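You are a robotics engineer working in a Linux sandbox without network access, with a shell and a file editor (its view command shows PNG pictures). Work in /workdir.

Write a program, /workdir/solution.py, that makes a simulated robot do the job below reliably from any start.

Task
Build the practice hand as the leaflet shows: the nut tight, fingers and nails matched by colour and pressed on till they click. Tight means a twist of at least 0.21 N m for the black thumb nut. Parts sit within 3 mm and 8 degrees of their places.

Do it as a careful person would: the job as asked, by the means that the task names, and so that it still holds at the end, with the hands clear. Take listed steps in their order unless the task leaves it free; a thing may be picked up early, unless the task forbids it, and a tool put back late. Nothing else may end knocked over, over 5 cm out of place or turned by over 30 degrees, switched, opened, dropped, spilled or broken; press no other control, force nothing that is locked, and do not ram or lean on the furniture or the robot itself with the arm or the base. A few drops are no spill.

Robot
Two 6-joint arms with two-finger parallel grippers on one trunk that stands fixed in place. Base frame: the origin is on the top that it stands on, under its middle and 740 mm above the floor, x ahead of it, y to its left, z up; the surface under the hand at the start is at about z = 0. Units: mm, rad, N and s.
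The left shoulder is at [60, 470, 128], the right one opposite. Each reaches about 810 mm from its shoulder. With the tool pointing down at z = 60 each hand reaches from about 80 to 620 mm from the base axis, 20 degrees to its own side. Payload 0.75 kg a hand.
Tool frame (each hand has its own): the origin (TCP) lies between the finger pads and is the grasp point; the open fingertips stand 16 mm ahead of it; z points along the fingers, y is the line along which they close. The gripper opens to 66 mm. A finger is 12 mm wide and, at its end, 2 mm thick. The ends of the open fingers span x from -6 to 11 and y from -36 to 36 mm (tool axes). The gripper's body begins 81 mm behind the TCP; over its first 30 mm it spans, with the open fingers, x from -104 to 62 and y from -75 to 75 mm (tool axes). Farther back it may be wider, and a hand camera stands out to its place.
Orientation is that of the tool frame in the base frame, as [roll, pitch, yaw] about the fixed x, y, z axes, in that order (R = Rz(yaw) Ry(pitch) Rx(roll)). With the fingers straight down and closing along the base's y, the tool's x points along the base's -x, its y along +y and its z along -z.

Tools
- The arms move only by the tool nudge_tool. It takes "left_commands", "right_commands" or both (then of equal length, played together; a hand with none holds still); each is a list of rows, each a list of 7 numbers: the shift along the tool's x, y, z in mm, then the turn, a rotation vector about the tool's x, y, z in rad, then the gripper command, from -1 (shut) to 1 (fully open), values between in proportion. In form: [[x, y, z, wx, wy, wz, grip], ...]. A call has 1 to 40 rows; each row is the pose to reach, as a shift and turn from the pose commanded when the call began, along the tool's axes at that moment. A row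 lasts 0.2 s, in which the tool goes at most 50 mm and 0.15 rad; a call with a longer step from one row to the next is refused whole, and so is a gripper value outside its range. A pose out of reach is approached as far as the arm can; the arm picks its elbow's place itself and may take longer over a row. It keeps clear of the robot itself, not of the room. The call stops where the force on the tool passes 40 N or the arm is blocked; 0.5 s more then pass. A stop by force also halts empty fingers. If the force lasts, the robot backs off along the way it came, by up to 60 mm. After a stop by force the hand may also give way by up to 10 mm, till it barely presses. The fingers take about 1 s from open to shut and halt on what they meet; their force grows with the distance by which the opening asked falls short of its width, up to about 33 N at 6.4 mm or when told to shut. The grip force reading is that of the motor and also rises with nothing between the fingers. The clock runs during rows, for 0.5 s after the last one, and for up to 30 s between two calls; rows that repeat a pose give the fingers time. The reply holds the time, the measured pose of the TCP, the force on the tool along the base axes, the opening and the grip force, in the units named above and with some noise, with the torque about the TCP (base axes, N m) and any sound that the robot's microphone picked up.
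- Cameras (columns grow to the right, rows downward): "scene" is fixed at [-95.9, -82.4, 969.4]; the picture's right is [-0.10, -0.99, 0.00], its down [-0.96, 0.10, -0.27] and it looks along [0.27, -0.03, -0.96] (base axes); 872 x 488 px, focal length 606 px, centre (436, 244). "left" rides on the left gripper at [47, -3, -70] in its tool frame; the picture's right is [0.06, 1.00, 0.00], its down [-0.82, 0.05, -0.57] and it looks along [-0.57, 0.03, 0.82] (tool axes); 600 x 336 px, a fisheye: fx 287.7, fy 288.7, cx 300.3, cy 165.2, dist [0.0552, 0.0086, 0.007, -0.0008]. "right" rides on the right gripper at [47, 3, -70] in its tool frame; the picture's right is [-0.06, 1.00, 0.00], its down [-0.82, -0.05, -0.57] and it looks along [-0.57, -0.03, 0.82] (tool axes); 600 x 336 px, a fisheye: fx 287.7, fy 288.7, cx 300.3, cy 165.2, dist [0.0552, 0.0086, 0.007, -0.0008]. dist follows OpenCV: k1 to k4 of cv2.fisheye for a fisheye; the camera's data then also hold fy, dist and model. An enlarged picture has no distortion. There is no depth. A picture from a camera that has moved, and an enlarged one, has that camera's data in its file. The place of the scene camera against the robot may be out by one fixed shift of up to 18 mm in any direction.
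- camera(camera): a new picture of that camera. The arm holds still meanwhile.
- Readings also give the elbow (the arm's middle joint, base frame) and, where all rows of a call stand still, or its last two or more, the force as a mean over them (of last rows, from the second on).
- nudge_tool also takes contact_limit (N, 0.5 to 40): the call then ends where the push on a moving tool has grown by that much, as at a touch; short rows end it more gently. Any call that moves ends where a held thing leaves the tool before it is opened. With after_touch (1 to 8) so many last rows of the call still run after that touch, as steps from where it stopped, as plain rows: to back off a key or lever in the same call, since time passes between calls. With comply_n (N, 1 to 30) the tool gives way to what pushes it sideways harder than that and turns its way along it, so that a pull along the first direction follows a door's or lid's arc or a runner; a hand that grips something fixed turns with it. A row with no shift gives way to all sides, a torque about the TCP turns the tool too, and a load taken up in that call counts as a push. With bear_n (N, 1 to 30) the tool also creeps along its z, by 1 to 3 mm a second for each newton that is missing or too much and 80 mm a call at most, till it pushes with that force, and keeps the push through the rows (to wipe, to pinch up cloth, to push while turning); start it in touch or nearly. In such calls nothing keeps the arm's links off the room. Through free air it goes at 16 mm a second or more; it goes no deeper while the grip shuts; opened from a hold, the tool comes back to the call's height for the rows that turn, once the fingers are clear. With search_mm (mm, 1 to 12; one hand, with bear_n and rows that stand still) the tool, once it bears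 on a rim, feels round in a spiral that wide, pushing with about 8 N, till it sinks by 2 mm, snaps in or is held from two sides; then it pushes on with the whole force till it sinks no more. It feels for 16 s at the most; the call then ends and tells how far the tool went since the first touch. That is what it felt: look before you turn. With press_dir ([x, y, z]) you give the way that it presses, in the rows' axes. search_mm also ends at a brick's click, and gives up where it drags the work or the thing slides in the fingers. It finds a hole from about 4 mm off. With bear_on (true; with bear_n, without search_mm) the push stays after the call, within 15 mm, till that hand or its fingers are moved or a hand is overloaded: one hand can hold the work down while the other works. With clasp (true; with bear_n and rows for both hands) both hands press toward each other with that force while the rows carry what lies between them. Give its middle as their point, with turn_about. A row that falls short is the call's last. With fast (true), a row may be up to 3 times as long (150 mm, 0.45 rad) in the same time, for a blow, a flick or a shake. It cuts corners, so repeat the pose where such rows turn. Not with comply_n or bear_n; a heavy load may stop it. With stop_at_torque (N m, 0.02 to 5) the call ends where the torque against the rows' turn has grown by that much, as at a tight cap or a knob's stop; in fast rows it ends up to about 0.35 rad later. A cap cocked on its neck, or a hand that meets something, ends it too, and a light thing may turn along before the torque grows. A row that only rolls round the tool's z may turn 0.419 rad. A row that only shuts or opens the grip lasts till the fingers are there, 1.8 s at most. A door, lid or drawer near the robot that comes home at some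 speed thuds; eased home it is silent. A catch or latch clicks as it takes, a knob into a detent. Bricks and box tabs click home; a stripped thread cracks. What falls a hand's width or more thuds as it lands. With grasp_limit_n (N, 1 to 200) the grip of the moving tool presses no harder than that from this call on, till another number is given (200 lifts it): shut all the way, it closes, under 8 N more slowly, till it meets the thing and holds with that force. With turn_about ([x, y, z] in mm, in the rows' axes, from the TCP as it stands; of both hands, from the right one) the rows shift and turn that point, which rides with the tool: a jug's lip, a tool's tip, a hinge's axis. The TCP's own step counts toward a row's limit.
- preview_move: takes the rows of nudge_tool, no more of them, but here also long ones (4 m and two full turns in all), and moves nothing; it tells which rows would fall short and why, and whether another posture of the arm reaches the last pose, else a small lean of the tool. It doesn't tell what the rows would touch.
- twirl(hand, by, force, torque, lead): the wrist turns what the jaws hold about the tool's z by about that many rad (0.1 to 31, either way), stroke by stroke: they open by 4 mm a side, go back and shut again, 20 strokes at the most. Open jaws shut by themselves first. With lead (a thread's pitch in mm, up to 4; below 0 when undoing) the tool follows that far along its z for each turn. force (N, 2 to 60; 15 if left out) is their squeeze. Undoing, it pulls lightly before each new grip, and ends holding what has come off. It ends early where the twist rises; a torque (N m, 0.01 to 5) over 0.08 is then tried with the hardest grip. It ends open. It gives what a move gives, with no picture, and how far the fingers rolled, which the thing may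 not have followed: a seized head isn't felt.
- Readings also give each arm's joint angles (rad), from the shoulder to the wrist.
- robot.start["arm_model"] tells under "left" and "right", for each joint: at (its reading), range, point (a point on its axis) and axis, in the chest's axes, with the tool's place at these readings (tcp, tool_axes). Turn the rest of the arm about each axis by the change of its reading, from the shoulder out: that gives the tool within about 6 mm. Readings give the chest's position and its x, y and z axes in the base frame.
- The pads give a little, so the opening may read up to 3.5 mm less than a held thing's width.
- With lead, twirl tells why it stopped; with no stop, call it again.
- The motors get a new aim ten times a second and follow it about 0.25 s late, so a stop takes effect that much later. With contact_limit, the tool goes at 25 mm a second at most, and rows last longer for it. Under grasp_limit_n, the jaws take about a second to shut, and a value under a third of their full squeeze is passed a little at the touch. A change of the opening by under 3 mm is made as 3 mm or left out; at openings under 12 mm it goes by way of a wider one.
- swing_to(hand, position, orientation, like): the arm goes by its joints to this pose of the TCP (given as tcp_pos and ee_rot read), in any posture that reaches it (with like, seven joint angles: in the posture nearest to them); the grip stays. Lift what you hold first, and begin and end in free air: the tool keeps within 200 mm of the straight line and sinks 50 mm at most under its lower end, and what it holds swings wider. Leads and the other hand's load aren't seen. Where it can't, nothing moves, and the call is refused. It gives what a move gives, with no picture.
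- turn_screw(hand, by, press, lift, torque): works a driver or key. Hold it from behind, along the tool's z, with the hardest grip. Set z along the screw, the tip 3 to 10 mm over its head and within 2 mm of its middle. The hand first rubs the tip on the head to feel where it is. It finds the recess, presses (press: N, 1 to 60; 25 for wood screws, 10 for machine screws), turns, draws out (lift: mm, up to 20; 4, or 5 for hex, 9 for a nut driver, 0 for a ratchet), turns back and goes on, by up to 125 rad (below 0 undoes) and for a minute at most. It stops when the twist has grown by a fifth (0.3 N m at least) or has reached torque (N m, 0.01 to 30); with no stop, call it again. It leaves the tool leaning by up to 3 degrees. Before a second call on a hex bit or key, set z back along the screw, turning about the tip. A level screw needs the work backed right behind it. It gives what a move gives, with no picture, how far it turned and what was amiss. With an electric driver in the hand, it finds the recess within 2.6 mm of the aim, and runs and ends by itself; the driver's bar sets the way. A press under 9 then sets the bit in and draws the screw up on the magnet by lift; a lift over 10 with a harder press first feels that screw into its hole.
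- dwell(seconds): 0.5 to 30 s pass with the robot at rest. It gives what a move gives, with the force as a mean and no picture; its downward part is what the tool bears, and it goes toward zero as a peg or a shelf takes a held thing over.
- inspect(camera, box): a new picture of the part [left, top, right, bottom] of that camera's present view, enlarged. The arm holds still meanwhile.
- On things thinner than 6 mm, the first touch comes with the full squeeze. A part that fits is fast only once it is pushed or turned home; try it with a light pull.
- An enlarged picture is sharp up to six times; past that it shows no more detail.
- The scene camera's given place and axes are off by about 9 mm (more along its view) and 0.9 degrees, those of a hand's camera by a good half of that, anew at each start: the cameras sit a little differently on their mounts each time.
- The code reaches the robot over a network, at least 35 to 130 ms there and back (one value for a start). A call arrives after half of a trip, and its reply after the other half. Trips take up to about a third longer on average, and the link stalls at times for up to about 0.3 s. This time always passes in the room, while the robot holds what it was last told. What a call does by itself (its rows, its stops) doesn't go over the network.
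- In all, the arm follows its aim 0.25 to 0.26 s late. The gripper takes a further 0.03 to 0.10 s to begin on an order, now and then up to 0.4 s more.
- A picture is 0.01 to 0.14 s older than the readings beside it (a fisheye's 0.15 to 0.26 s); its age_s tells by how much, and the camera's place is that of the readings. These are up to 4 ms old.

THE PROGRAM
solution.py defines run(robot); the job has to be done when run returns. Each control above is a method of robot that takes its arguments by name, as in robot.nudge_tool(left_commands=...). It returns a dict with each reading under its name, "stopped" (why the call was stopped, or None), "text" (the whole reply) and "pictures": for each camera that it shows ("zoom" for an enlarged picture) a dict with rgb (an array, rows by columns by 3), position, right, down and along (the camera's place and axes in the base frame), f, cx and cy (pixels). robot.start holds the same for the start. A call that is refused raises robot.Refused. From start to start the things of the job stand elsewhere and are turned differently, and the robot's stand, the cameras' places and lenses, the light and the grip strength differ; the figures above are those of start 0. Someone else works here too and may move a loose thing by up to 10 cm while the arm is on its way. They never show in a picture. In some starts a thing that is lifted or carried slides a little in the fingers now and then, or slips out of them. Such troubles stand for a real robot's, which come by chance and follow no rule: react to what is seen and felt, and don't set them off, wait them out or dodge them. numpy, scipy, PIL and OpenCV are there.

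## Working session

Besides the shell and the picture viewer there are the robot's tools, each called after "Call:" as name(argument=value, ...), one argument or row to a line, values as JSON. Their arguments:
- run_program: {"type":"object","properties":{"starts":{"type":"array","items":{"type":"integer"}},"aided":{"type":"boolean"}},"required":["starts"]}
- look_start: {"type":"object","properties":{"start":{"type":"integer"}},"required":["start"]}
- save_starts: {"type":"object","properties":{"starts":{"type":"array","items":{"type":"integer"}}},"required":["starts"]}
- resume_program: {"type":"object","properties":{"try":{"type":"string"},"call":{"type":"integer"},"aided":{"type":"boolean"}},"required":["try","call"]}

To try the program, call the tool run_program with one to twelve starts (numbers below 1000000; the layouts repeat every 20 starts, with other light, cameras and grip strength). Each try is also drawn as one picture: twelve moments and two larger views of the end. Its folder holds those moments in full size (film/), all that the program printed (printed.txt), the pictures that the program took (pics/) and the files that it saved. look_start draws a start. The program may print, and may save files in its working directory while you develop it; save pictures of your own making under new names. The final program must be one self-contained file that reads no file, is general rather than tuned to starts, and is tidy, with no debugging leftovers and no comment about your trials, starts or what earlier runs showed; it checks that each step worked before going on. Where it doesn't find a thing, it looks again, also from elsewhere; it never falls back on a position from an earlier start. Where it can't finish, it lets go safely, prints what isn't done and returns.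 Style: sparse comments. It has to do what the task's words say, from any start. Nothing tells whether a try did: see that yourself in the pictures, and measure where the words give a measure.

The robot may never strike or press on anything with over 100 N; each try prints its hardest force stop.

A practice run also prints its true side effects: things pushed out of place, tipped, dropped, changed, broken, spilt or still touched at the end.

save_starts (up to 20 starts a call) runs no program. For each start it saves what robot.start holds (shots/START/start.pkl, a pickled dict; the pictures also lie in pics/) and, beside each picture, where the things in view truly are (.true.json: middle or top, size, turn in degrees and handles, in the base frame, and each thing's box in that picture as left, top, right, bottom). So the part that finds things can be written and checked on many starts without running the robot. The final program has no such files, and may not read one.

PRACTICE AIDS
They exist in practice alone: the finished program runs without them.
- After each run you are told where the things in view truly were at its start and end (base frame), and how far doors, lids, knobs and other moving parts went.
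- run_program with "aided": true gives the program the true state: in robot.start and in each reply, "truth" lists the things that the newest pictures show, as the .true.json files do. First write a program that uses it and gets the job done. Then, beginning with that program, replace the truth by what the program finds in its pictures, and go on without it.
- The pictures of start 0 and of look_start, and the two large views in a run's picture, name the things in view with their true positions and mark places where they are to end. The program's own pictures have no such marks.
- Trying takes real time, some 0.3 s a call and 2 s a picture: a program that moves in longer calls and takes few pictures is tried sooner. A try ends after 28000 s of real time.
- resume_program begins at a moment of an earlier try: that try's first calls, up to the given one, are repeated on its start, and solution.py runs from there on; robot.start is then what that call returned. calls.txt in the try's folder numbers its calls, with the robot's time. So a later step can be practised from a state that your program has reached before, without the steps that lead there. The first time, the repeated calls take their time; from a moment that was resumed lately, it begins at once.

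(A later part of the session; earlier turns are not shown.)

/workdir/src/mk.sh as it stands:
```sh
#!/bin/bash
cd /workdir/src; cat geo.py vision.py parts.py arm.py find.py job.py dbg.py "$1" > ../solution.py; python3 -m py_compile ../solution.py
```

```bash
cd /workdir/src; cat arm.py; cat parts.py
```

```text
# ---------------------------------------------------------------- the arms

DOWN = pose(np.diag([-1., 1, -1]))
TIP, PAD_END, PAD_HALF = np.array([2.8, 0, 16]), 2.4, 5.5
UPPER, FORE, HAND, CROOK = np.hypot(60, 300), 300, 200, np.arctan2(60, 300)
LOW = np.array([-3.0, -1.75, .45, -1.5, .15, -3.0])
HIGH = np.array([3.0, 1.19, 3.05, 1.5, 2.17, 3.0])
PLAY, STIFFNESS = np.array([5, 30, 15, 6, 12, 8]) / 1000, np.repeat([290e3, 36e3], 3)
SAG = np.array([[-8, -42, -20, -12, -12, -10], [12, -4, 8, 14, 14, 14]]) / 1000


class Trouble(Exception):
    pass


class Slip(Trouble):
    pass


def forward(q):
    """The tool's pose from the shoulder."""
    return (pose(rz(q[0]) @ ry(q[1])) @ pose(ry(q[2]), (60, 0, 300)) @ shift(z=FORE)
            @ pose(rz(q[3]) @ ry(q[4]) @ rz(q[5])) @ shift(z=HAND))


def inverse(T):
    x, y, z = T[:3, 3] - HAND * T[:3, 2]
    bend = np.arccos(np.clip((x * x + y * y + z * z - UPPER ** 2 - FORE ** 2) / (2 * UPPER * FORE), -1, 1))
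    waist, elbow = np.arctan2(y, x), bend + CROOK
    shoulder = np.arctan2(np.hypot(x, y), z) - np.arctan2(FORE * np.sin(bend), UPPER + FORE * np.cos(bend)) - CROOK
    M = (rz(waist) @ ry(shoulder + elbow)).T @ T[:3, :3]
    return np.array([waist, shoulder, elbow, np.arctan2(M[1, 2], M[0, 2]), np.arccos(np.clip(M[2, 2], -1, 1)),
                     np.arctan2(M[2, 1], -M[2, 0])])


def down(x, y, z, yaw=0., lean=0.):
    """Tool pose with the fingertips at x, y, z; at yaw 0 the camera is on the -x side, and lean lowers it."""
    return flat(x, y, z, yaw) @ pose(ry(-lean)) @ DOWN @ shift(*-TIP)


def overhang(lean):
    """How far the pads' lowest corner lies below the fingertips."""
    return PAD_END * np.cos(lean) + PAD_HALF * abs(np.sin(lean))


class Arm:
    """q: motor angles as read; aim: as commanded. base, offset and mount turn them into true poses.
    slack: the least and most that aim leads q by. bias: how the tool's readings differ from the pictures' data.
    load is the part in the jaws, held its pose in the tool's frame, and grasp the tool's pose on it as planned.
    clicks: the clicks heard, less the pops."""

    def __init__(self, robot, name):
        self.robot, self.name, self.side = robot, name, 1 if name == "left" else -1
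        self.shoulder = shift(60, 470 * self.side, 128)
        self.lens = robot.start["pictures"][name]
        self.given_mount = pose(ry(-35.08 * DEG) @ rz(np.pi / 2), (47, -2.7 * self.side, -70))
        self.given_mount[:3, :3] = rz(-3.425 * DEG * self.side) @ self.given_mount[:3, :3]
        self.base, self.offset, self.mount = self.shoulder, np.zeros(6), self.given_mount
        self.slack = np.array([[-2.5, -34, -15, -3, -4, -4], [2.5, -4, 0, 3, 8, 4]]) / 1000
        self.clicked, self.clicks, self.load, self.held, self.grasp = False, 0, None, None, None
        self.bias, self.gaps = np.zeros(6), []
        self.take(robot.start)
        self.aim, self.goal, self.lead, self.adrift = self.q, self.q, np.zeros(6), True
        self.grip, self.squeeze = 1., 200

    def take(self, reply):
        self.read = pose(Rot.from_euler("xyz", reply[self.name + "_ee_rot"]).as_matrix(), reply[self.name + "_tcp_pos"])
        self.q = inverse(inv(self.shoulder) @ shift(*self.bias[:3]) @ self.read @ shift(*self.bias[3:]))
        self.width, self.stopped = reply[self.name + "_width"], reply.get("stopped")
        self.force = np.array(reply.get(self.name + "_mean force", reply[self.name + "_force"]))
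        self.torque = np.array(reply[self.name + "_torque"])
        return self.listen(reply)

    def listen(self, reply):
        for sound in re.findall(r"\b(snap|click|pop)", " ".join(re.findall(r"heard:.*", reply["text"]))):
            self.clicks += -1 if sound == "pop" else 1
            self.clicked |= sound != "pop"
        return reply

    def pose_at(self, q):
        return self.base @ forward(q + self.offset)

    @property
    def tool(self):
        return self.pose_at(self.q)

    @property
    def tip(self):
        return apply(self.tool, TIP)

    def solve(self, T):
        """The motor angles for T, or for the nearest pose where T is too far away."""
        T = inv(self.base) @ T
        wrist = apply(T, (0, 0, -HAND))
        reach = norm(apply(forward(LOW + self.offset), (0, 0, -HAND)))
        q = inverse(shift(*wrist * min(reach / norm(wrist) - 1, 0)) @ T) - self.offset
        q[5] = wrap(q[5])
        if min(abs(q[5]), abs(self.q[5])) > 2.93:
            q[5] = self.q[5] + wrap(q[5] - self.q[5])
        return np.clip(q, LOW - .01, HIGH + .01)

    def margin(self, T, roll=0.):
        """How far (rad) the joints stay from their limits at this pose, if the roll may be that far off."""
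        q = inverse(inv(self.base) @ T) - self.offset
        q[5] = max(abs(wrap(q[5])) - roll, 0)
        return min(np.minimum(q - LOW, HIGH - q).min(), q[2] + self.offset[2] - LOW[2])

    def rows(self, path):
        back, turn, rows = inv(forward(self.aim)), np.zeros(3), []
        for q in path:
            step = untwist(back @ forward(q))
            turn = min((step[3:] - k * 2 * np.pi * unit(step[3:]) for k in (0, 1)), key=lambda v: norm(v - turn))
            rows.append(np.r_[step[:3], turn, self.grip].tolist())
        return {self.name + "_commands": rows}

    def fits(self, T):
        """Whether the arm stays clear of the robot's own body at and round T."""
        path = [*np.linspace(self.aim, self.solve(shift(z=90) @ T), 9), *(self.solve(shift(*d) @ T) for d in ring(0, 0, -3, 6, 4))]
        return "body" not in self.robot.preview_move(**self.rows(path))["text"]

    def send(self, path, **options):
        """One call through these motor angles; tells whether it went all the way."""
        reply = self.take(self.robot.nudge_tool(**self.rows(path), **options))
        self.aim, short = np.array(path[-1]), bool(self.stopped) or "out of reach" in reply["text"]
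        if short:
            self.aim, self.adrift = self.q + self.slack.mean(0), True
        if self.load and (self.width < self.load.width - 6 or "left the tool" in (self.stopped or "")):
            part, self.load = self.load, None
            raise Slip(f"the {part.name} slipped out")
        return not short

    def resync(self):
        """After a stop the commanded pose is unknown; a swing to where the tool is sets it anew."""
        if self.adrift:
            aim = np.clip(self.q + self.slack.mean(0), -3.04, 3.04)
            T = self.shoulder @ forward(aim)
            like = np.insert(aim * ([-1, 1, 1, -1, 1, -1] if self.side > 0 else 1), 2, 0)
            try:
                self.take(self.robot.swing_to(hand=self.name, position=T[:3, 3].tolist(), like=like.tolist(),
                                              orientation=Rot.from_matrix(T[:3, :3]).as_euler("xyz").tolist()))
                self.aim, self.adrift = aim, False
            except self.robot.Refused:
                pass

    def line(self, start, T, speed):
        """Motor angles, a row each, that take the fingertips straight to T; the roll stays within its range."""
        A, goal = self.pose_at(start), self.solve(T)
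        a, b = apply(A, TIP), apply(T, TIP)
        n = int(1.5 * max(norm(b - a) / speed, np.abs(goal - start).max() / .09, norm(logr(A[:3, :3].T @ T[:3, :3])) / .11)) + 1
        path = []
        for s in np.arange(1, n) / n:
            s = s * s * (3 - 2 * s)
            z = unit(A[:3, 2] * (1 - s) + T[:3, 2] * s)
            x = unit(np.cross([0, 1, .01], z))
            q = self.solve(pose(np.c_[x, np.cross(z, x), z], a * (1 - s) + b * s - TIP[2] * z))
            path.append(np.r_[q[:5], start[5] * (1 - s) + goal[5] * s])
        return path + [goal]

    def play(self, path):
        rows, last = [], self.aim
        for q in path:
            step = untwist(inv(forward(last)) @ forward(q))
            n = int(max(norm(step[:3]) / 40, norm(step[3:]) / .13, np.abs(q - last).max() / .13)) + 1
            rows += [last + (q - last) * k / n for k in range(1, n + 1)]
            last = q
        return all(self.send(rows[k:k + 40]) for k in range(0, len(rows), 40))

    def move(self, *poses, speed=36., free=True):
        """Through the poses; each joint's command runs ahead by its friction, which moves in free air measure."""
        path = [self.q]
        for T in poses:
            path += self.line(path[-1], T, speed)
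        path = np.array(path)
        lag, aims = np.clip(self.aim - self.q, *self.slack), []
        for step, q in zip(np.diff(path, axis=0), path[1:]):
            lag = np.clip(lag + 2 * step, *self.slack)
            aims.append(q + lag)
        if self.play(aims + aims[-1:] * 2) and free and not self.adrift:
            late = path[-1] - path[max(len(path) - 5, 0)]
            self.learn(np.where(np.abs(late) > .02, np.sign(late), 0))
        elif self.stopped:
            raise Trouble(f"the {self.name} hand was held up on its way")

    def learn(self, way):
        surprise = np.clip(self.aim - self.q - np.where(way > 0, self.slack[1], self.slack[0]), -PLAY, PLAY) * np.abs(way)
        self.slack = self.slack + surprise * np.where([way < 0, way > 0], .5, .3)
        width = np.clip(self.slack[1] - self.slack[0], .6 * PLAY, 1.6 * PLAY)
        self.slack = np.where(way > 0, [self.slack[1] - width, self.slack[1]], [self.slack[0], self.slack[0] + width])
        self.slack += np.clip(self.slack.mean(0), *SAG) - self.slack.mean(0)

    def miss(self, T, point=TIP):
        """How far a point of the tool is beside its place at T, and how far above it."""
        e = apply(self.tool, point) - apply(T, point)
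        return norm(e[:2]), e[2]

    def settle(self, T, point=TIP, within=1., aside=(0, 0)):
        """The joints move in jerks, so the tool comes down on T, from aside, again and again until it stands well."""
        if self.adrift:
            self.lift(15)
            self.resync()
        goal = self.goal = self.solve(T)
        up, back = (self.solve(shift(*d, 12) @ T) - goal for d in ((0, 0), aside))
        still = np.abs(up) < [.006, 0, 0, .006, 0, .006]
        way = np.where(np.where(still, back, up) < 0, 1, -1)
        back = -way * (np.maximum(-way * back, 0) + .003)
        for k in range(12):
            near, far = np.where(way > 0, self.slack[::-1], self.slack)
            path = [goal + back + lag for lag in (far, far, (near + far) / 2)]
            self.lead = near
            if not self.play(path + [goal + near + back * s for s in (1, .8, .6, .4, .2, 0, 0)]) or self.force[2] > 24:
                return False
            self.learn(way)
            self.lead = np.where(still, self.q - goal + self.slack.mean(0), near)
            side, height = self.miss(T, point)
            if side < within * (1 + k / 8) and abs(height) < 2.5 and norm(logr(T[:3, :3].T @ self.tool[:3, :3])) < .7 * DEG:
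                return True
        return False

    def sink(self, *poses, speed=2.5):
        """Goes on from where it settled, with the same lead in each joint."""
        path = [self.goal]
        for T in poses:
            change = self.solve(T) - path[-1]
            n = int(max(norm(apply(T, TIP) - apply(self.pose_at(path[-1]), TIP)) / speed, np.abs(change).max() / .03)) + 1
            path += [path[-1] + change * k / n for k in range(1, n + 1)]
        self.goal = path[-1]
        return self.play([q + self.lead for q in path[1:] + path[-1:]])

    def creep(self, depth):
        return self.sink(shift(z=-depth) @ self.pose_at(self.goal), speed=1.5)

    def push(self, force, wobble=0.):
        """Bears straight down on what it touches: each joint's command leads by what that force bends it.
        With wobble, the wrist circles by so many rad meanwhile."""
        lever = np.array([apply(self.pose_at(self.q + d), TIP)[2] - self.tip[2] for d in np.eye(6) * 1e-4]) * 1e4
        T = self.pose_at(self.goal)
        self.goal = self.solve(shift(z=self.tip[2] - apply(T, TIP)[2]) @ T)
        aim = self.goal + self.lead - force * lever / STIFFNESS
        circle = [aim + np.r_[0, 0, 0, d] for d in ring(0, 0, 0, wobble, 8)] if wobble else []
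        return self.play([(self.aim + aim) / 2, *circle, aim, aim])

    def lift(self, height, speed=36.):
        self.move(shift(z=height) @ self.tool, speed=speed, free=False)

    def rest(self):
        """Takes the lead out of the command, so that friction holds every joint where it is."""
        self.play([self.q + self.slack.mean(0)] * 2)

    def roll(self, angle, step, drop=0., **options):
        """Turns the wrist to a joint angle, going drop mm down on the way."""
        goal = self.solve(shift(z=-drop) @ self.pose_at(self.aim)) if drop else self.aim
        path = np.linspace(self.aim, np.r_[goal[:5], angle], int(abs(angle - self.aim[5]) / step) + 2)[1:]
        return all(self.send(path[k:k + 40], **options) for k in range(0, len(path), 40))

    def jaws_to(self, width, squeeze=None):
        self.grip = float(np.clip(width / 33 - 1, -1, 1))
        options = {} if squeeze in (None, self.squeeze) else {"grasp_limit_n": squeeze}
        self.squeeze = squeeze or self.squeeze
        self.send([self.aim] * 3, **options)

    def look(self, *regions, wide=False):
        """An enlarged picture for each set of points; q follows what the picture's own reading says."""
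        time.sleep(.35)  # a picture is older than its readings, so the arm has to be at rest
        boxes = [fisheye_box(self.lens, apply(inv(self.tool @ self.mount), P)) for P in regions] + [[0, 0, 600, 336]] * wide
        shots = [self.listen(self.robot.inspect(camera=self.name, box=box))["pictures"]["zoom"] for box in boxes]
        T = camera_pose(shots[0]) @ inv(self.given_mount)
        self.q = inverse(inv(self.shoulder) @ T)
        self.gaps.append((np.c_[np.eye(3), T[:3, :3]], (T - self.read)[:3, 3]))
        A, gaps = map(np.concatenate, zip(*self.gaps))
        self.bias = least_squares(lambda x: np.r_[A @ x - gaps, .2 * x], self.bias, loss="soft_l1", f_scale=.2).x
        return View([Picture(p) for p in shots], self.tool @ self.mount, [(jaws(self.width, None), self.tool)])


# ---------------------------------------------------------------- the parts (mm, each in its own frame)

DARK, LIGHT, SKIN, ROSY, NONE = (1 / 3,) * 3, (-1 / 3,) * 3, (-.6, 0, .6), (-1, 2, -1), (0, 0, 0)
TONES = {"blue": (.6, 0, -.6), "green": (.5, -.7, .2), "yellow": (0, -.7, .7), "orange": (-.6, 0, .6),
         "pink": (-.5, 1, -.5)}
HUES = dict(zip(TONES, (208, 105, 60, 22, 330)))
PEGS = {c: flat(x, y, 0, a * DEG) for c, (x, y, a) in zip(TONES, (
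    (-47.1, 48, 122), (-106.5, 35.35, 156), (-113.25, 12.1, 172), (-113.25, -12.1, 188), (-106.5, -35.35, 204)))}
SLOT_AT = dict(zip(TONES, (38, 54, 63, 57, 40)))
FINGER_WIDTH = dict(zip(TONES, (18.3, 16.7, 16.7, 16.3, 15.1)))
POSTS = ((-86, 20, 37.7), (-86, -20, 37.7), (-66.7, 79.4, 41.7), (-154.9, 56.9, 41.7), (-174.5, 20.8, 41.7),
         (-168.6, -19.85, 41.7), (-142.1, -51.2, 41.7))
PIN, BOARD_TOP, PLATE_TOP, WASHER_RAIL, NAIL_STAND = -37, 8, 18, 16, 22
STUD_TOP, NUT_SEAT, THREAD, PITCH = 80, 62, 7.5, 1.25
AXIS = np.array([0, 0, 8.3])
ROLLS = [turned(rx(a * DEG), AXIS) for a in (0, 90, 180, 270)]


class Part:
    """features: what is fitted; probes, marks: what is searched for; keys: features that must match;
    period: the turn after which it looks the same; width, opening, leeway: of the jaws, to hold, take and let go of it;
    home: its place in its parent's frame; rise: how far over that it first meets stud, peg or slot."""

    def __init__(self, name, features, probes, marks, keys, period=360, width=0, parent=None, home=None, rise=0, colour=None):
        self.name, self.features, self.probes, self.marks = name, features, np.vstack(probes), marks
        self.keys, self.period, self.width = keys, period * DEG, width
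        self.opening, self.leeway = min(width + 14, 66), width + (7.5 if colour else 12)
        self.parent, self.home, self.rise, self.colour = parent, home, rise, colour
        V = np.vstack([f.verts for f in features])
        self.hull = V[ConvexHull(V).vertices]
        self.middle = (V.min(0) + V.max(0)) / 2
        self.size = np.linalg.norm(V - self.middle, axis=1).max()

    def match(self, result):
        return np.prod([result.share(*key.split()) for key in self.keys]) ** (1 / len(self.keys))


def hole(x, z, r, tone=DARK, blend=0.):
    return Feature("hole", ring(x, 0, z, r), tone, False, 1, blend=blend, bore=r)


def make_plate():
    edge = rect(-84.5, 0, 17.6, 235, 190, 19.8)
    F = [Feature("edge", prism(edge, BOARD_TOP), DARK, step=4, sigma=.15)]
    for x, y, z in POSTS:
        F += [Feature("post", prism(ring(x, y, z - .5, 4.5, 20), 16), DARK, step=2, sigma=.15,
                      keep=lambda P, z=z: (P[:, 2] > 19) & (P[:, 2] < z - 2)),
              Feature("top", ring(x, y, z, 3.5, 20), LIGHT, False, 2, .2)]
    for x, top, dark, r in ((0, STUD_TOP, 52, 3), (PIN, 61, 48, 2.4)):
        F += [Feature("post", prism(ring(x, 0, top - 1, 4, 20), 16), DARK, step=2, sigma=.15,
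                      keep=lambda P, z=dark: (P[:, 2] > 19) & (P[:, 2] < z)),
              Feature("stud" if x == 0 else "pin", ring(x, 0, top, r), LIGHT, False, .6)]
    return Part("plate", F, [probes(rect(-84.5, 0, 14, 235, 190, 20), gap, DARK, 36) for gap in (5, 14)], [],
                ["edge", "post top"])


def make_block():
    pink = TONES["pink"]
    F = [Feature("edge", prism(rect(0, 0, 19.9, 73.8, 45.8), .1), pink, step=2)]
    F += [hole(x, 20, 4.6) for x in (-18.5, 18.5)]
    P = [probes(rect(0, 0, 13, 74, 46), 6, pink, 24, 2)] + [probes(ring(x, 0, 20, 4.6), 2.5, DARK, 6) for x in (-18.5, 18.5)]
    return Part("pink block", F, P, [((18.5, 0, 20), 4.6, DARK), ((0, 0, 16), 29, pink)], ["edge", "hole"],
                180, 46, PLATE, shift(PIN / 2, 0, PLATE_TOP), 62)


def make_palm():
    back = [section(x, w, 0, h, .12, y) for x, y, w, h in
            ((-10, 0, 55, 22), (-55, -2.3, 73.4, 17.5), (-90, -.3, 80.4, 16.9), (-98, 0, 67, 16.8), (-103.3, 0, 23.6, 16.5))]
    wrist = [section(20.7, 35, 3.3, 18.7, .12), section(15.7, 48.3, 0, 22, .12), section(-12, 50.4, 0, 22, .12)]
    F = [hole(0, 22, 4.55), hole(PIN, 22, 4.55),
         Feature("edge", np.vstack(wrist), SKIN, step=2, sigma=.4, keep=lambda P: P[:, 0] > -3),
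         Feature("edge", np.vstack(back), SKIN, step=3, sigma=.4,
                 keep=lambda P: (P[:, 0] < -57) | ((P[:, 1] < 0) & (P[:, 0] < -14))),
         Feature("ball", prism(np.array([[-50, 30, 0], [-31, 44, 0], [-8, 25, 0], [-30, 10, 0]]), 18))]
    P = [probes(ring(x, 0, 22, 4.5), 2.5, DARK, 6, 1.5) for x in (0, PIN)]
    for c, T in PEGS.items():
        peg = np.vstack([rect(0, 0, 10.7, 6.4, 3.5, .2, 2), prism(rect(0, 0, 10.2, 7.4, 4.5, .6, 2), 3.7)])
        F += [Feature("peg", peg, TONES[c], step=.8, keep=lambda P: P[:, 2] > 4.7).moved(T),
              Feature("tab", prism(rect(-.2, 0, 3.7, 24, 12.6, .8, 2), 0), SKIN, sigma=.2, keep=lambda P: P[:, 0] > 0).moved(T)]
        P.append(probes(apply(T, rect(0, 0, 8, 8, 6)), 2.5, TONES[c], 6))
    return Part("palm", F, P, [((x, 0, 22), 4.5, DARK) for x in (0, PIN)], ["hole", "peg"],
                360, 50, PLATE, shift(z=38), 42)


def make_washer():
    F = [Feature("edge", prism(ring(0, 0, 2, 11, 36), 0), NONE, step=1.2, blend=1),
         hole(0, 2, 4.3, NONE, 1)]
    P = [probes(ring(0, 0, 2, r), 2, NONE, n, blend=1) for r, n in ((11, 12), (4.3, 8))]
    return Part("washer", F, P, [((0, 0, 2), r, tone) for r in (11, 4.3) for tone in (LIGHT, DARK)], ["edge", "hole"],
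                0, 22, PLATE, shift(z=60), 20)


def make_nut():
    F = [Feature("edge", prism(ring(0, 0, 15, 15, 12), 5), np.multiply(DARK, .5), blend=.6),
         Feature("face", ring(0, 0, 15, 15, 12), NONE, False, 2, blend=1),
         hole(0, 15, 4.3, np.multiply(DARK, .5), .8), Feature("hub", prism(ring(0, 0, 5, 8, 12), 0))]
    P = [probes(ring(0, 0, 10.5, 15.3), 5, DARK, 16, 2), probes(ring(0, 0, 15, 4.3), 2, DARK, 8)]
    return Part("thumb nut", F, P, [((0, 0, 10.5), 15.3, DARK)], ["edge", "hole"],
                30, 29, PLATE, shift(z=NUT_SEAT + THREAD), STUD_TOP - NUT_SEAT - THREAD)


def make_finger(c):
    s, w = SLOT_AT[c], FINGER_WIDTH[c]
    body = [section(x, k * w, z0, z1, .66) for x, k, z0, z1 in
            ((-8.6, .75, 2.1, 14.8), (-6.1, 1, 0, 16.6), (s / 2, 1.02, 0, 16.3), (s - 10, .95, 0, 14.3))]
    tip = [section(s + x, k * w, z0, z1, .66) for x, k, z0, z1 in
           ((-12, .95, 0, 12), (4, .94, 0, 12), (8.5, .83, .7, 11.3), (11.7, .43, 3.5, 9.2))]
    F = [Feature("dot", ring(0, 0, 16.8, 3.95), np.multiply(TONES[c], .7), False, 1, blend=.4),
         Feature("slot", rect(s, 0, 12, 8.58, 4.55), DARK, False, 1, blend=.3),
         Feature("edge", np.vstack(body), SKIN, sigma=.3, keep=lambda P: P[:, 0] < s - 12),
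         Feature("edge", np.vstack(tip), SKIN, sigma=.3, keep=lambda P: P[:, 0] > s - 6)]
    P = [probes(ring(0, 0, 16.8, 4), 2, TONES[c], 8), probes(rect(s, 0, 12, 8.4, 4.4), 2, DARK, 8),
         probes(rect(s / 2 + 1.5, 0, 9, s + 21, w + 1, 6), 3.5, SKIN, 16)]
    return Part(c + " finger", F, P, [((0, 0, 16.8), 4, TONES[c]), ((s, 0, 12), 3.2, DARK)], ["dot", "slot"],
                360, w, PALM, shift(z=4) @ PEGS[c], 6.7, c)


def make_rolled(finger):
    """A finger on its side or back, where little shows but its outline and the orange hue of its skin."""
    s, tone = SLOT_AT[finger.colour], np.add(SKIN, ROSY) * .6
    F = [Feature("edge", f.verts, tone, sigma=.3, keep=f.keep, blend=.5) if f.solid else f for f in finger.features]
    F.append(Feature("slot", rect(0, 0, 0, 8.4, 5)[::-1], DARK, False, 1))
    P = [probes(rect(s / 2 + 1.5, 0, AXIS[2], s + 21, 16, 6), 3, tone, 28, blend=.2)]
    ends = [(AXIS + [x, 0, 0], 9, np.dot((1, .6, .5), (ROSY, SKIN, LIGHT))) for x in (0, s + 3)]
    return Part(finger.name, F, P, ends, ["edge dot slot"], 360, 16.5, colour="orange")


def make_nail(finger):
    c, V, a = finger.colour, [], np.linspace(0, np.pi, 15)
    for x in (0, .15, .5, 1, 1.7, 2.5, 3.7, 5, 6.5, 8, 10, 12, 14, 17, 29.4):
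        wide, high = ((1 - (1 - min(x / r, 1)) ** e + 1e-4) ** (1 / e) for r, e in ((17, 2.36), (20, 3.3)))
        y = (8 - .015 * max(x - 13, 0)) * wide * np.sign(np.cos(a)) * np.abs(np.cos(a)) ** .75
        z = 5.6 * high * np.abs(np.sin(a)) ** 1.6
        V.append(np.c_[x - 8.8 + .23 * z * (x > 29), y, z])
    V = np.vstack(V)
    rim = V[ConvexHull(V[:, :2]).vertices] * [1, 1, 0] + [0, 0, 2]
    return Part(c + " nail", [Feature("edge", V, np.multiply(TONES[c], .6), step=1, blend=.5)],
                [probes(rim, gap, TONES[c], 20) for gap in (1.5, 3)], [((6, 0, 3), 12, TONES[c])], ["edge"],
                360, 15.8, finger, shift(SLOT_AT[c], 0, 12), 6, c)


def jaws(width, tone=DARK):
    """The gripper as its own camera sees it, in the tool's frame."""
    tip = [[x, y, 17] for x in (-2.54, 7.63) for y in (0, 1.65)]
    end = [[x, y, -13] for x in (-12.87, 13.51) for y in (2.9, 15.14)]
    wedge = tip + [np.multiply(b, 2) - a for a, b in zip(tip, end)]
    root = [[x, y, z] for x in (-28, 26) for y in (7, 44) for z in (-30, -80)]
    F = [Feature("rail", prism(rect(-42, 0, -76, 124, 200), -110))]
    for side in (-1, 1):
        a, b, c = ((np.array(V, float) + [0, width / 2 - .1, 0]) * [1, side, 1] for V in (tip + end, wedge, root))
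        F += [Feature("jaw%d" % side, a, tone, step=.7, keep=lambda P: P[:, 2] > -8)] if tone else \
            [Feature("jaw", b), Feature("jaw", c)]
    return F


PLATE = make_plate()
BLOCK, PALM, WASHER, NUT = make_block(), make_palm(), make_washer(), make_nut()
FINGERS = [make_finger(c) for c in TONES]
NAILS = [make_nail(f) for f in FINGERS]
ROLLED = {f: make_rolled(f) for f in FINGERS}
ORDER = [BLOCK, PALM, WASHER, NUT] + FINGERS + NAILS
```

```bash
cd /workdir/src; ./mk.sh t_none.py; cat dbg.py | head -120; for f in job arm find vision parts geo; do cp $f.py ${f}_v7.py; done; df -h /workdir | tail -1; du -sh /workdir/runs
```

```text
import pickle, time, os, traceback
class Rec:
    def __init__(s, robot):
        s.r, s.start, s.Refused, s.log, s.n = robot, robot.start, robot.Refused, [], 0
        s.log.append(('start', {}, {k: v for k, v in robot.start.items() if k != 'pictures'}))
        s.log[0][2]['pictures'] = {k: {a: b for a, b in p.items() if a != 'rgb'} for k, p in robot.start['pictures'].items()}
        s.pics = 0; REC[:] = [s]
    def __getattr__(s, name):
        def call(**k):
            s.n += 1
            try: r = getattr(s.r, name)(**k)
            except s.Refused as e:
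                note('REFUSED', s.n, name, str(e)[:200]); s.log.append((name, k, str(e))); raise
            o = {a: b for a, b in r.items() if a != 'pictures'}
            if r.get('pictures'):
                s.pics += 1
                o['pictures'] = {a: dict({c: d for c, d in p.items() if c != 'rgb'}, n=s.pics) for a, p in r['pictures'].items()}
            s.log.append((name, k, o))
            if r.get('stopped'): note('STOP', s.n, name, r['stopped'][:110])
            odd = [l for l in r['text'].split('\n') if name not in ('inspect', 'camera') and not 'every row' in l and not l.startswith(('t:', 'left_', 'right_', 'chest')) and 'joints allow' not in l and not l.startswith(('stops so far', 'stopped in row'))]
            if odd: note('  #', s.n, name, ' / '.join(odd)[:400])
            return r
        return call
    def save(s): pickle.dump(s.log, open('log.pkl', 'wb'))
REC, T0 = [], time.time()
np.set_printoptions(precision=2, suppress=True, linewidth=200, legacy='1.25')
ALL = [PLATE] + ORDER; BY = {p.name: p for p in ALL}
def checkpoint(job, tag):
    n = job.robot.n + getattr(job, 'n0', 0)
    st = dict(arms={a.name: {k: v for k, v in vars(a).items() if k not in ('robot', 'lens', 'reply', 'load')} for a in job.arms},
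              load={a.name: a.load and a.load.name for a in job.arms}, todo=[p.name for p in job.todo], dropped=[p.name for p in job.dropped],
              scene_cam=job.scene_cam, at={p.name: T for p, T in job.at.items()}, built={p.name: T for p, T in job.built.items()},
              scene_lens=dict(job.scene_lens), lens={a.name: {k: v for k, v in a.lens.items() if k != 'rgb'} for a in job.arms}, n=n)
    st['scene_lens']['rgb'] = st['scene_lens']['rgb'][:, :, :0]
    pickle.dump(st, open(f'st_{tag}.pkl', 'wb')); note(f'== {tag} call {n} cpu {time.process_time():.0f} wall {time.time() - T0:.0f}', *[a.bias for a in job.arms])
def restore(robot, path):
    st = pickle.load(open(path, 'rb'))
    robot.start = dict(robot.start, pictures=dict(st['lens'], scene=st['scene_lens']))
    for a in st['arms']:
        if a + '_tcp_pos' not in robot.start:
            robot.start.update({k: v for k, v in robot.r.dwell(seconds=.5).items() if k != 'pictures'}); robot.n += 1
    job = Job(robot); job.n0 = st['n']; job.scene_cam = st['scene_cam']
    for a in job.arms: vars(a).update(st['arms'][a.name]); a.load = BY.get(st.get('load', {}).get(a.name))
    job.at = {BY[k]: v for k, v in st['at'].items()}; job.built = {BY[k]: v for k, v in st['built'].items()}
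    job.todo = [BY[k] for k in st['todo']] if 'todo' in st else [p for p in ORDER if p not in job.built]
    job.dropped = {BY[k] for k in st.get('dropped', ())}
    return job
VIEWS = [0]
def show(view, things, tag):
    ims = []
    for pic in view.pictures[:3]:
        im = np.ascontiguousarray(np.clip(np.exp(pic.log) - 12, 0, 255).astype(np.uint8))
        for feats, T in things:
            S = sample_edges(view, feats, T, .4); p = pic.project(apply(inv(view.cam) @ T, S[:, :3]))
            for q in p[pic.shows(p, 0)]: cv2.circle(im, (int(q[0] * 16), int(q[1] * 16)), 16, (0, 255, 255), -1, cv2.LINE_AA, 4)
        ims.append(im)
    VIEWS[0] += 1; os.makedirs('ov', exist_ok=True)
    cv2.imwrite(f'ov/{VIEWS[0]:03d}_{tag.replace(" ", "_")}.jpg', np.hstack(ims)[:, :, ::-1], [1, 80]); return VIEWS[0]
def u6(T): return untwist(T) / np.repeat([1, DEG], 3)
def note(*a): print(*a, file=open('notes.txt', 'a'))
_refind, _search = refind, search
def refind(view, feats, T, sigma, pivot=(0, 0, 0), *a, **k):
    r = _refind(view, feats, T, sigma, pivot, *a, **k)
    name = next((p.name for p in ALL + list(ROLLED.values()) if p.features is feats), 'asm'); n = show(view, [(feats, r.T)], name)
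    note(f'  ov{n} {name} {r.share():.2f} d', u6(inv(T @ shift(*pivot)) @ r.T @ shift(*pivot)), ' '.join(f'{x} {r.count(x)}/{(r.names == x).sum()}' for x in dict.fromkeys(r.names)))
    return r
def search(view, part, area, floor, *a, **k):
    r = _search(view, part, area, floor, *a, **k)
    n = show(view, [(part.features, r.T)] if r else [], part.name) if view.pictures[0].size[0] == 600 else '-'
    col = r and part in FINGERS and colour_at(view, apply(r.T, ring(0, 0, 16.8, 2, 8)))
    note(f'  ov{n} search {part.name}{" rolled" * (part in ROLLED.values())} floor {floor:.0f}', r and (apply(r.T, part.middle), round(yaw_of(r.T) / DEG, 1), round(tilt_of(r.T) / DEG, 1), round(np.arctan2(r.T[2, 1], r.T[2, 2]) / DEG), round(part.match(r), 2), col))
    return r
def spy(cls, name, after, before=None):
    f = getattr(cls, name) if cls else globals()[name]
    def g(*a, **k):
        n = REC[0].n
        if before: before(*a, **k)
        try: r = f(*a, **k)
        except Exception as e:
            if name in ('fetch', 'insert', 'measure_parent', 'get_ready', 'build'): note('EXC', name, repr(e), 'call', REC[0].n, 'tips', [x.tip for x in a[0].arms])
            if name in ('get_ready', 'build') and not isinstance(e, Trouble): print(traceback.format_exc()[-900:])
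            raise
        if after: after(r, REC[0].n - n, *a, **k)
        return r
    setattr(cls, name, g) if cls else globals().update({name: g})
spy(Arm, 'settle', lambda ok, n, s, T, point=TIP, *a, **k: note('  settle', ok, n, np.array(s.miss(T, point)), logr(s.tool[:3, :3] @ T[:3, :3].T) / DEG, (s.slack * 1000).round().astype(int).tolist()))
spy(Arm, 'sink', lambda ok, n, s, *a, **k: note('    sink', s.tip, s.force, s.width))
spy(Job, 'lower', lambda r, n, s, arm, *a: note('  lower', round(r, 1), arm.force))
spy(Job, 'fetch', lambda r, n, s, part: note('picked', part.name, s.busy.name, 'width', s.busy.width, 'tip in part', apply(inv(s.busy.held), TIP), 'tilt', round(tilt_of(DOWN @ s.busy.held) / DEG, 1), 'camera x', round(inv(s.busy.held)[0, 0], 2)))
spy(Job, 'pick', lambda r, n, s, arm, part, grip: (not r or roll_of(part, s.at[part])) and note('pick', r, part.name, arm.width, 'roll', roll_of(part, s.at[part]) / DEG, 'tool tilt', tilt_of(arm.tool @ DOWN) / DEG))
spy(Job, 'roll_over', lambda r, n, s, arm, part: note('rolled', part.name, u6(inv(s.at[PLATE]) @ s.at[part])))
spy(Job, 'measure_hand', lambda r, n, s: note('hand skew', round(r[0] / DEG, 2), 'worst', round(r[1], 1), np.array([apply(inv(PALM.home @ p.parent.home @ p.home) @ s.built[p], p.middle)[1] for p in NAILS]), 'torque', s.right.torque[2], s.left.torque[2]))
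spy(Job, 'pinch', lambda r, n, s, part, place: note('pinched', part.name, r.name, r.width))
spy(Job, 'straighten', None, lambda s: checkpoint(s, 'straighten'))
spy(Job, 'descend', lambda r, n, s, arm, T: note('  descend', np.array(arm.miss(T))))
spy(Job, 'offset', lambda r, n, s, arm, part, *a: note('offset', part.name, r is not None and r / np.repeat([1, DEG], 3), 'clicked', arm.clicked))
spy(Job, 'press', lambda r, n, s, part, place, f: note('pressed', part.name, r, 'place', (s.at[PLATE] @ place)[:3, 3]))
spy(Arm, 'push', lambda ok, n, s, d, *a: note('    push', round(d, 1), s.tip, s.force, s.width))
spy(Job, 'plug', lambda r, n, s, arm, seat, point, home, *a: note('plug', r, u6(inv(s.at[PLATE] @ home) @ arm.tool @ arm.held)))
spy(Job, 'plug', None, lambda s, arm, seat, point, home, *a: CUR.update(seat=seat, point=point, R=(s.at[PLATE] @ home)[:3, :3]))
CUR = {}
spy(Arm, 'creep', lambda ok, n, s, d: CUR and s.load and s.load.colour and note('  touch', CUR['R'].T @ (apply(s.tool, CUR['point']) - apply(CUR['seat'], CUR['point'])), s.force[2]))
spy(Job, 'grip_nut', lambda r, n, s, arm, o: note('  nut', u6(s.built[NUT])[2:5], arm.width, s.at[PLATE][:2, 3]))
spy(Job, 'tighten', lambda r, n, s, arm, f: note('tighten', r, 'friction', f, np.array([l[2]['right_torque'][2] for l in REC[0].log[-n:]])))
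spy(Job, 'put_on', None, lambda s, part: checkpoint(s, part.name.replace(' ', '_')))
spy(Job, 'choose_grip', lambda r, n, s, arm, part: r[0] > -3 and note('  grip', arm.name, round(r[0], 2), u6(r[1])[:3], round(tilt_of(r[1] @ DOWN) / DEG), r[2]))
spy(Job, 'screw_down', None, lambda s, arm: checkpoint(s, 'screw'))
spy(Job, 'finish', None, lambda s: checkpoint(s, 'end'))
spy(Job, 'find_plate', lambda r, n, s: note('plate', u6(s.at[PLATE])))
spy(Job, 'put_back', None, lambda s, arm: arm.load and note('put_back', arm.load.name, u6(arm.grasp @ arm.held)))
spy(None, 'calibrate_joints', lambda r, n, arm, *a: note('  calibrated', arm.name, round(r, 1), arm.offset / DEG, arm.mount[:3, 3]))
for _n in ('insert', 'measure_parent', 'get_ready', 'build'): spy(Job, _n, None)
_run = run
def run(robot):
    robot = Rec(robot)
    try: globals().get('test', _run)(robot)
    finally: robot.save()
/dev/vda        252G  6.3G   75G   8% /
4.8G	/workdir/runs
```

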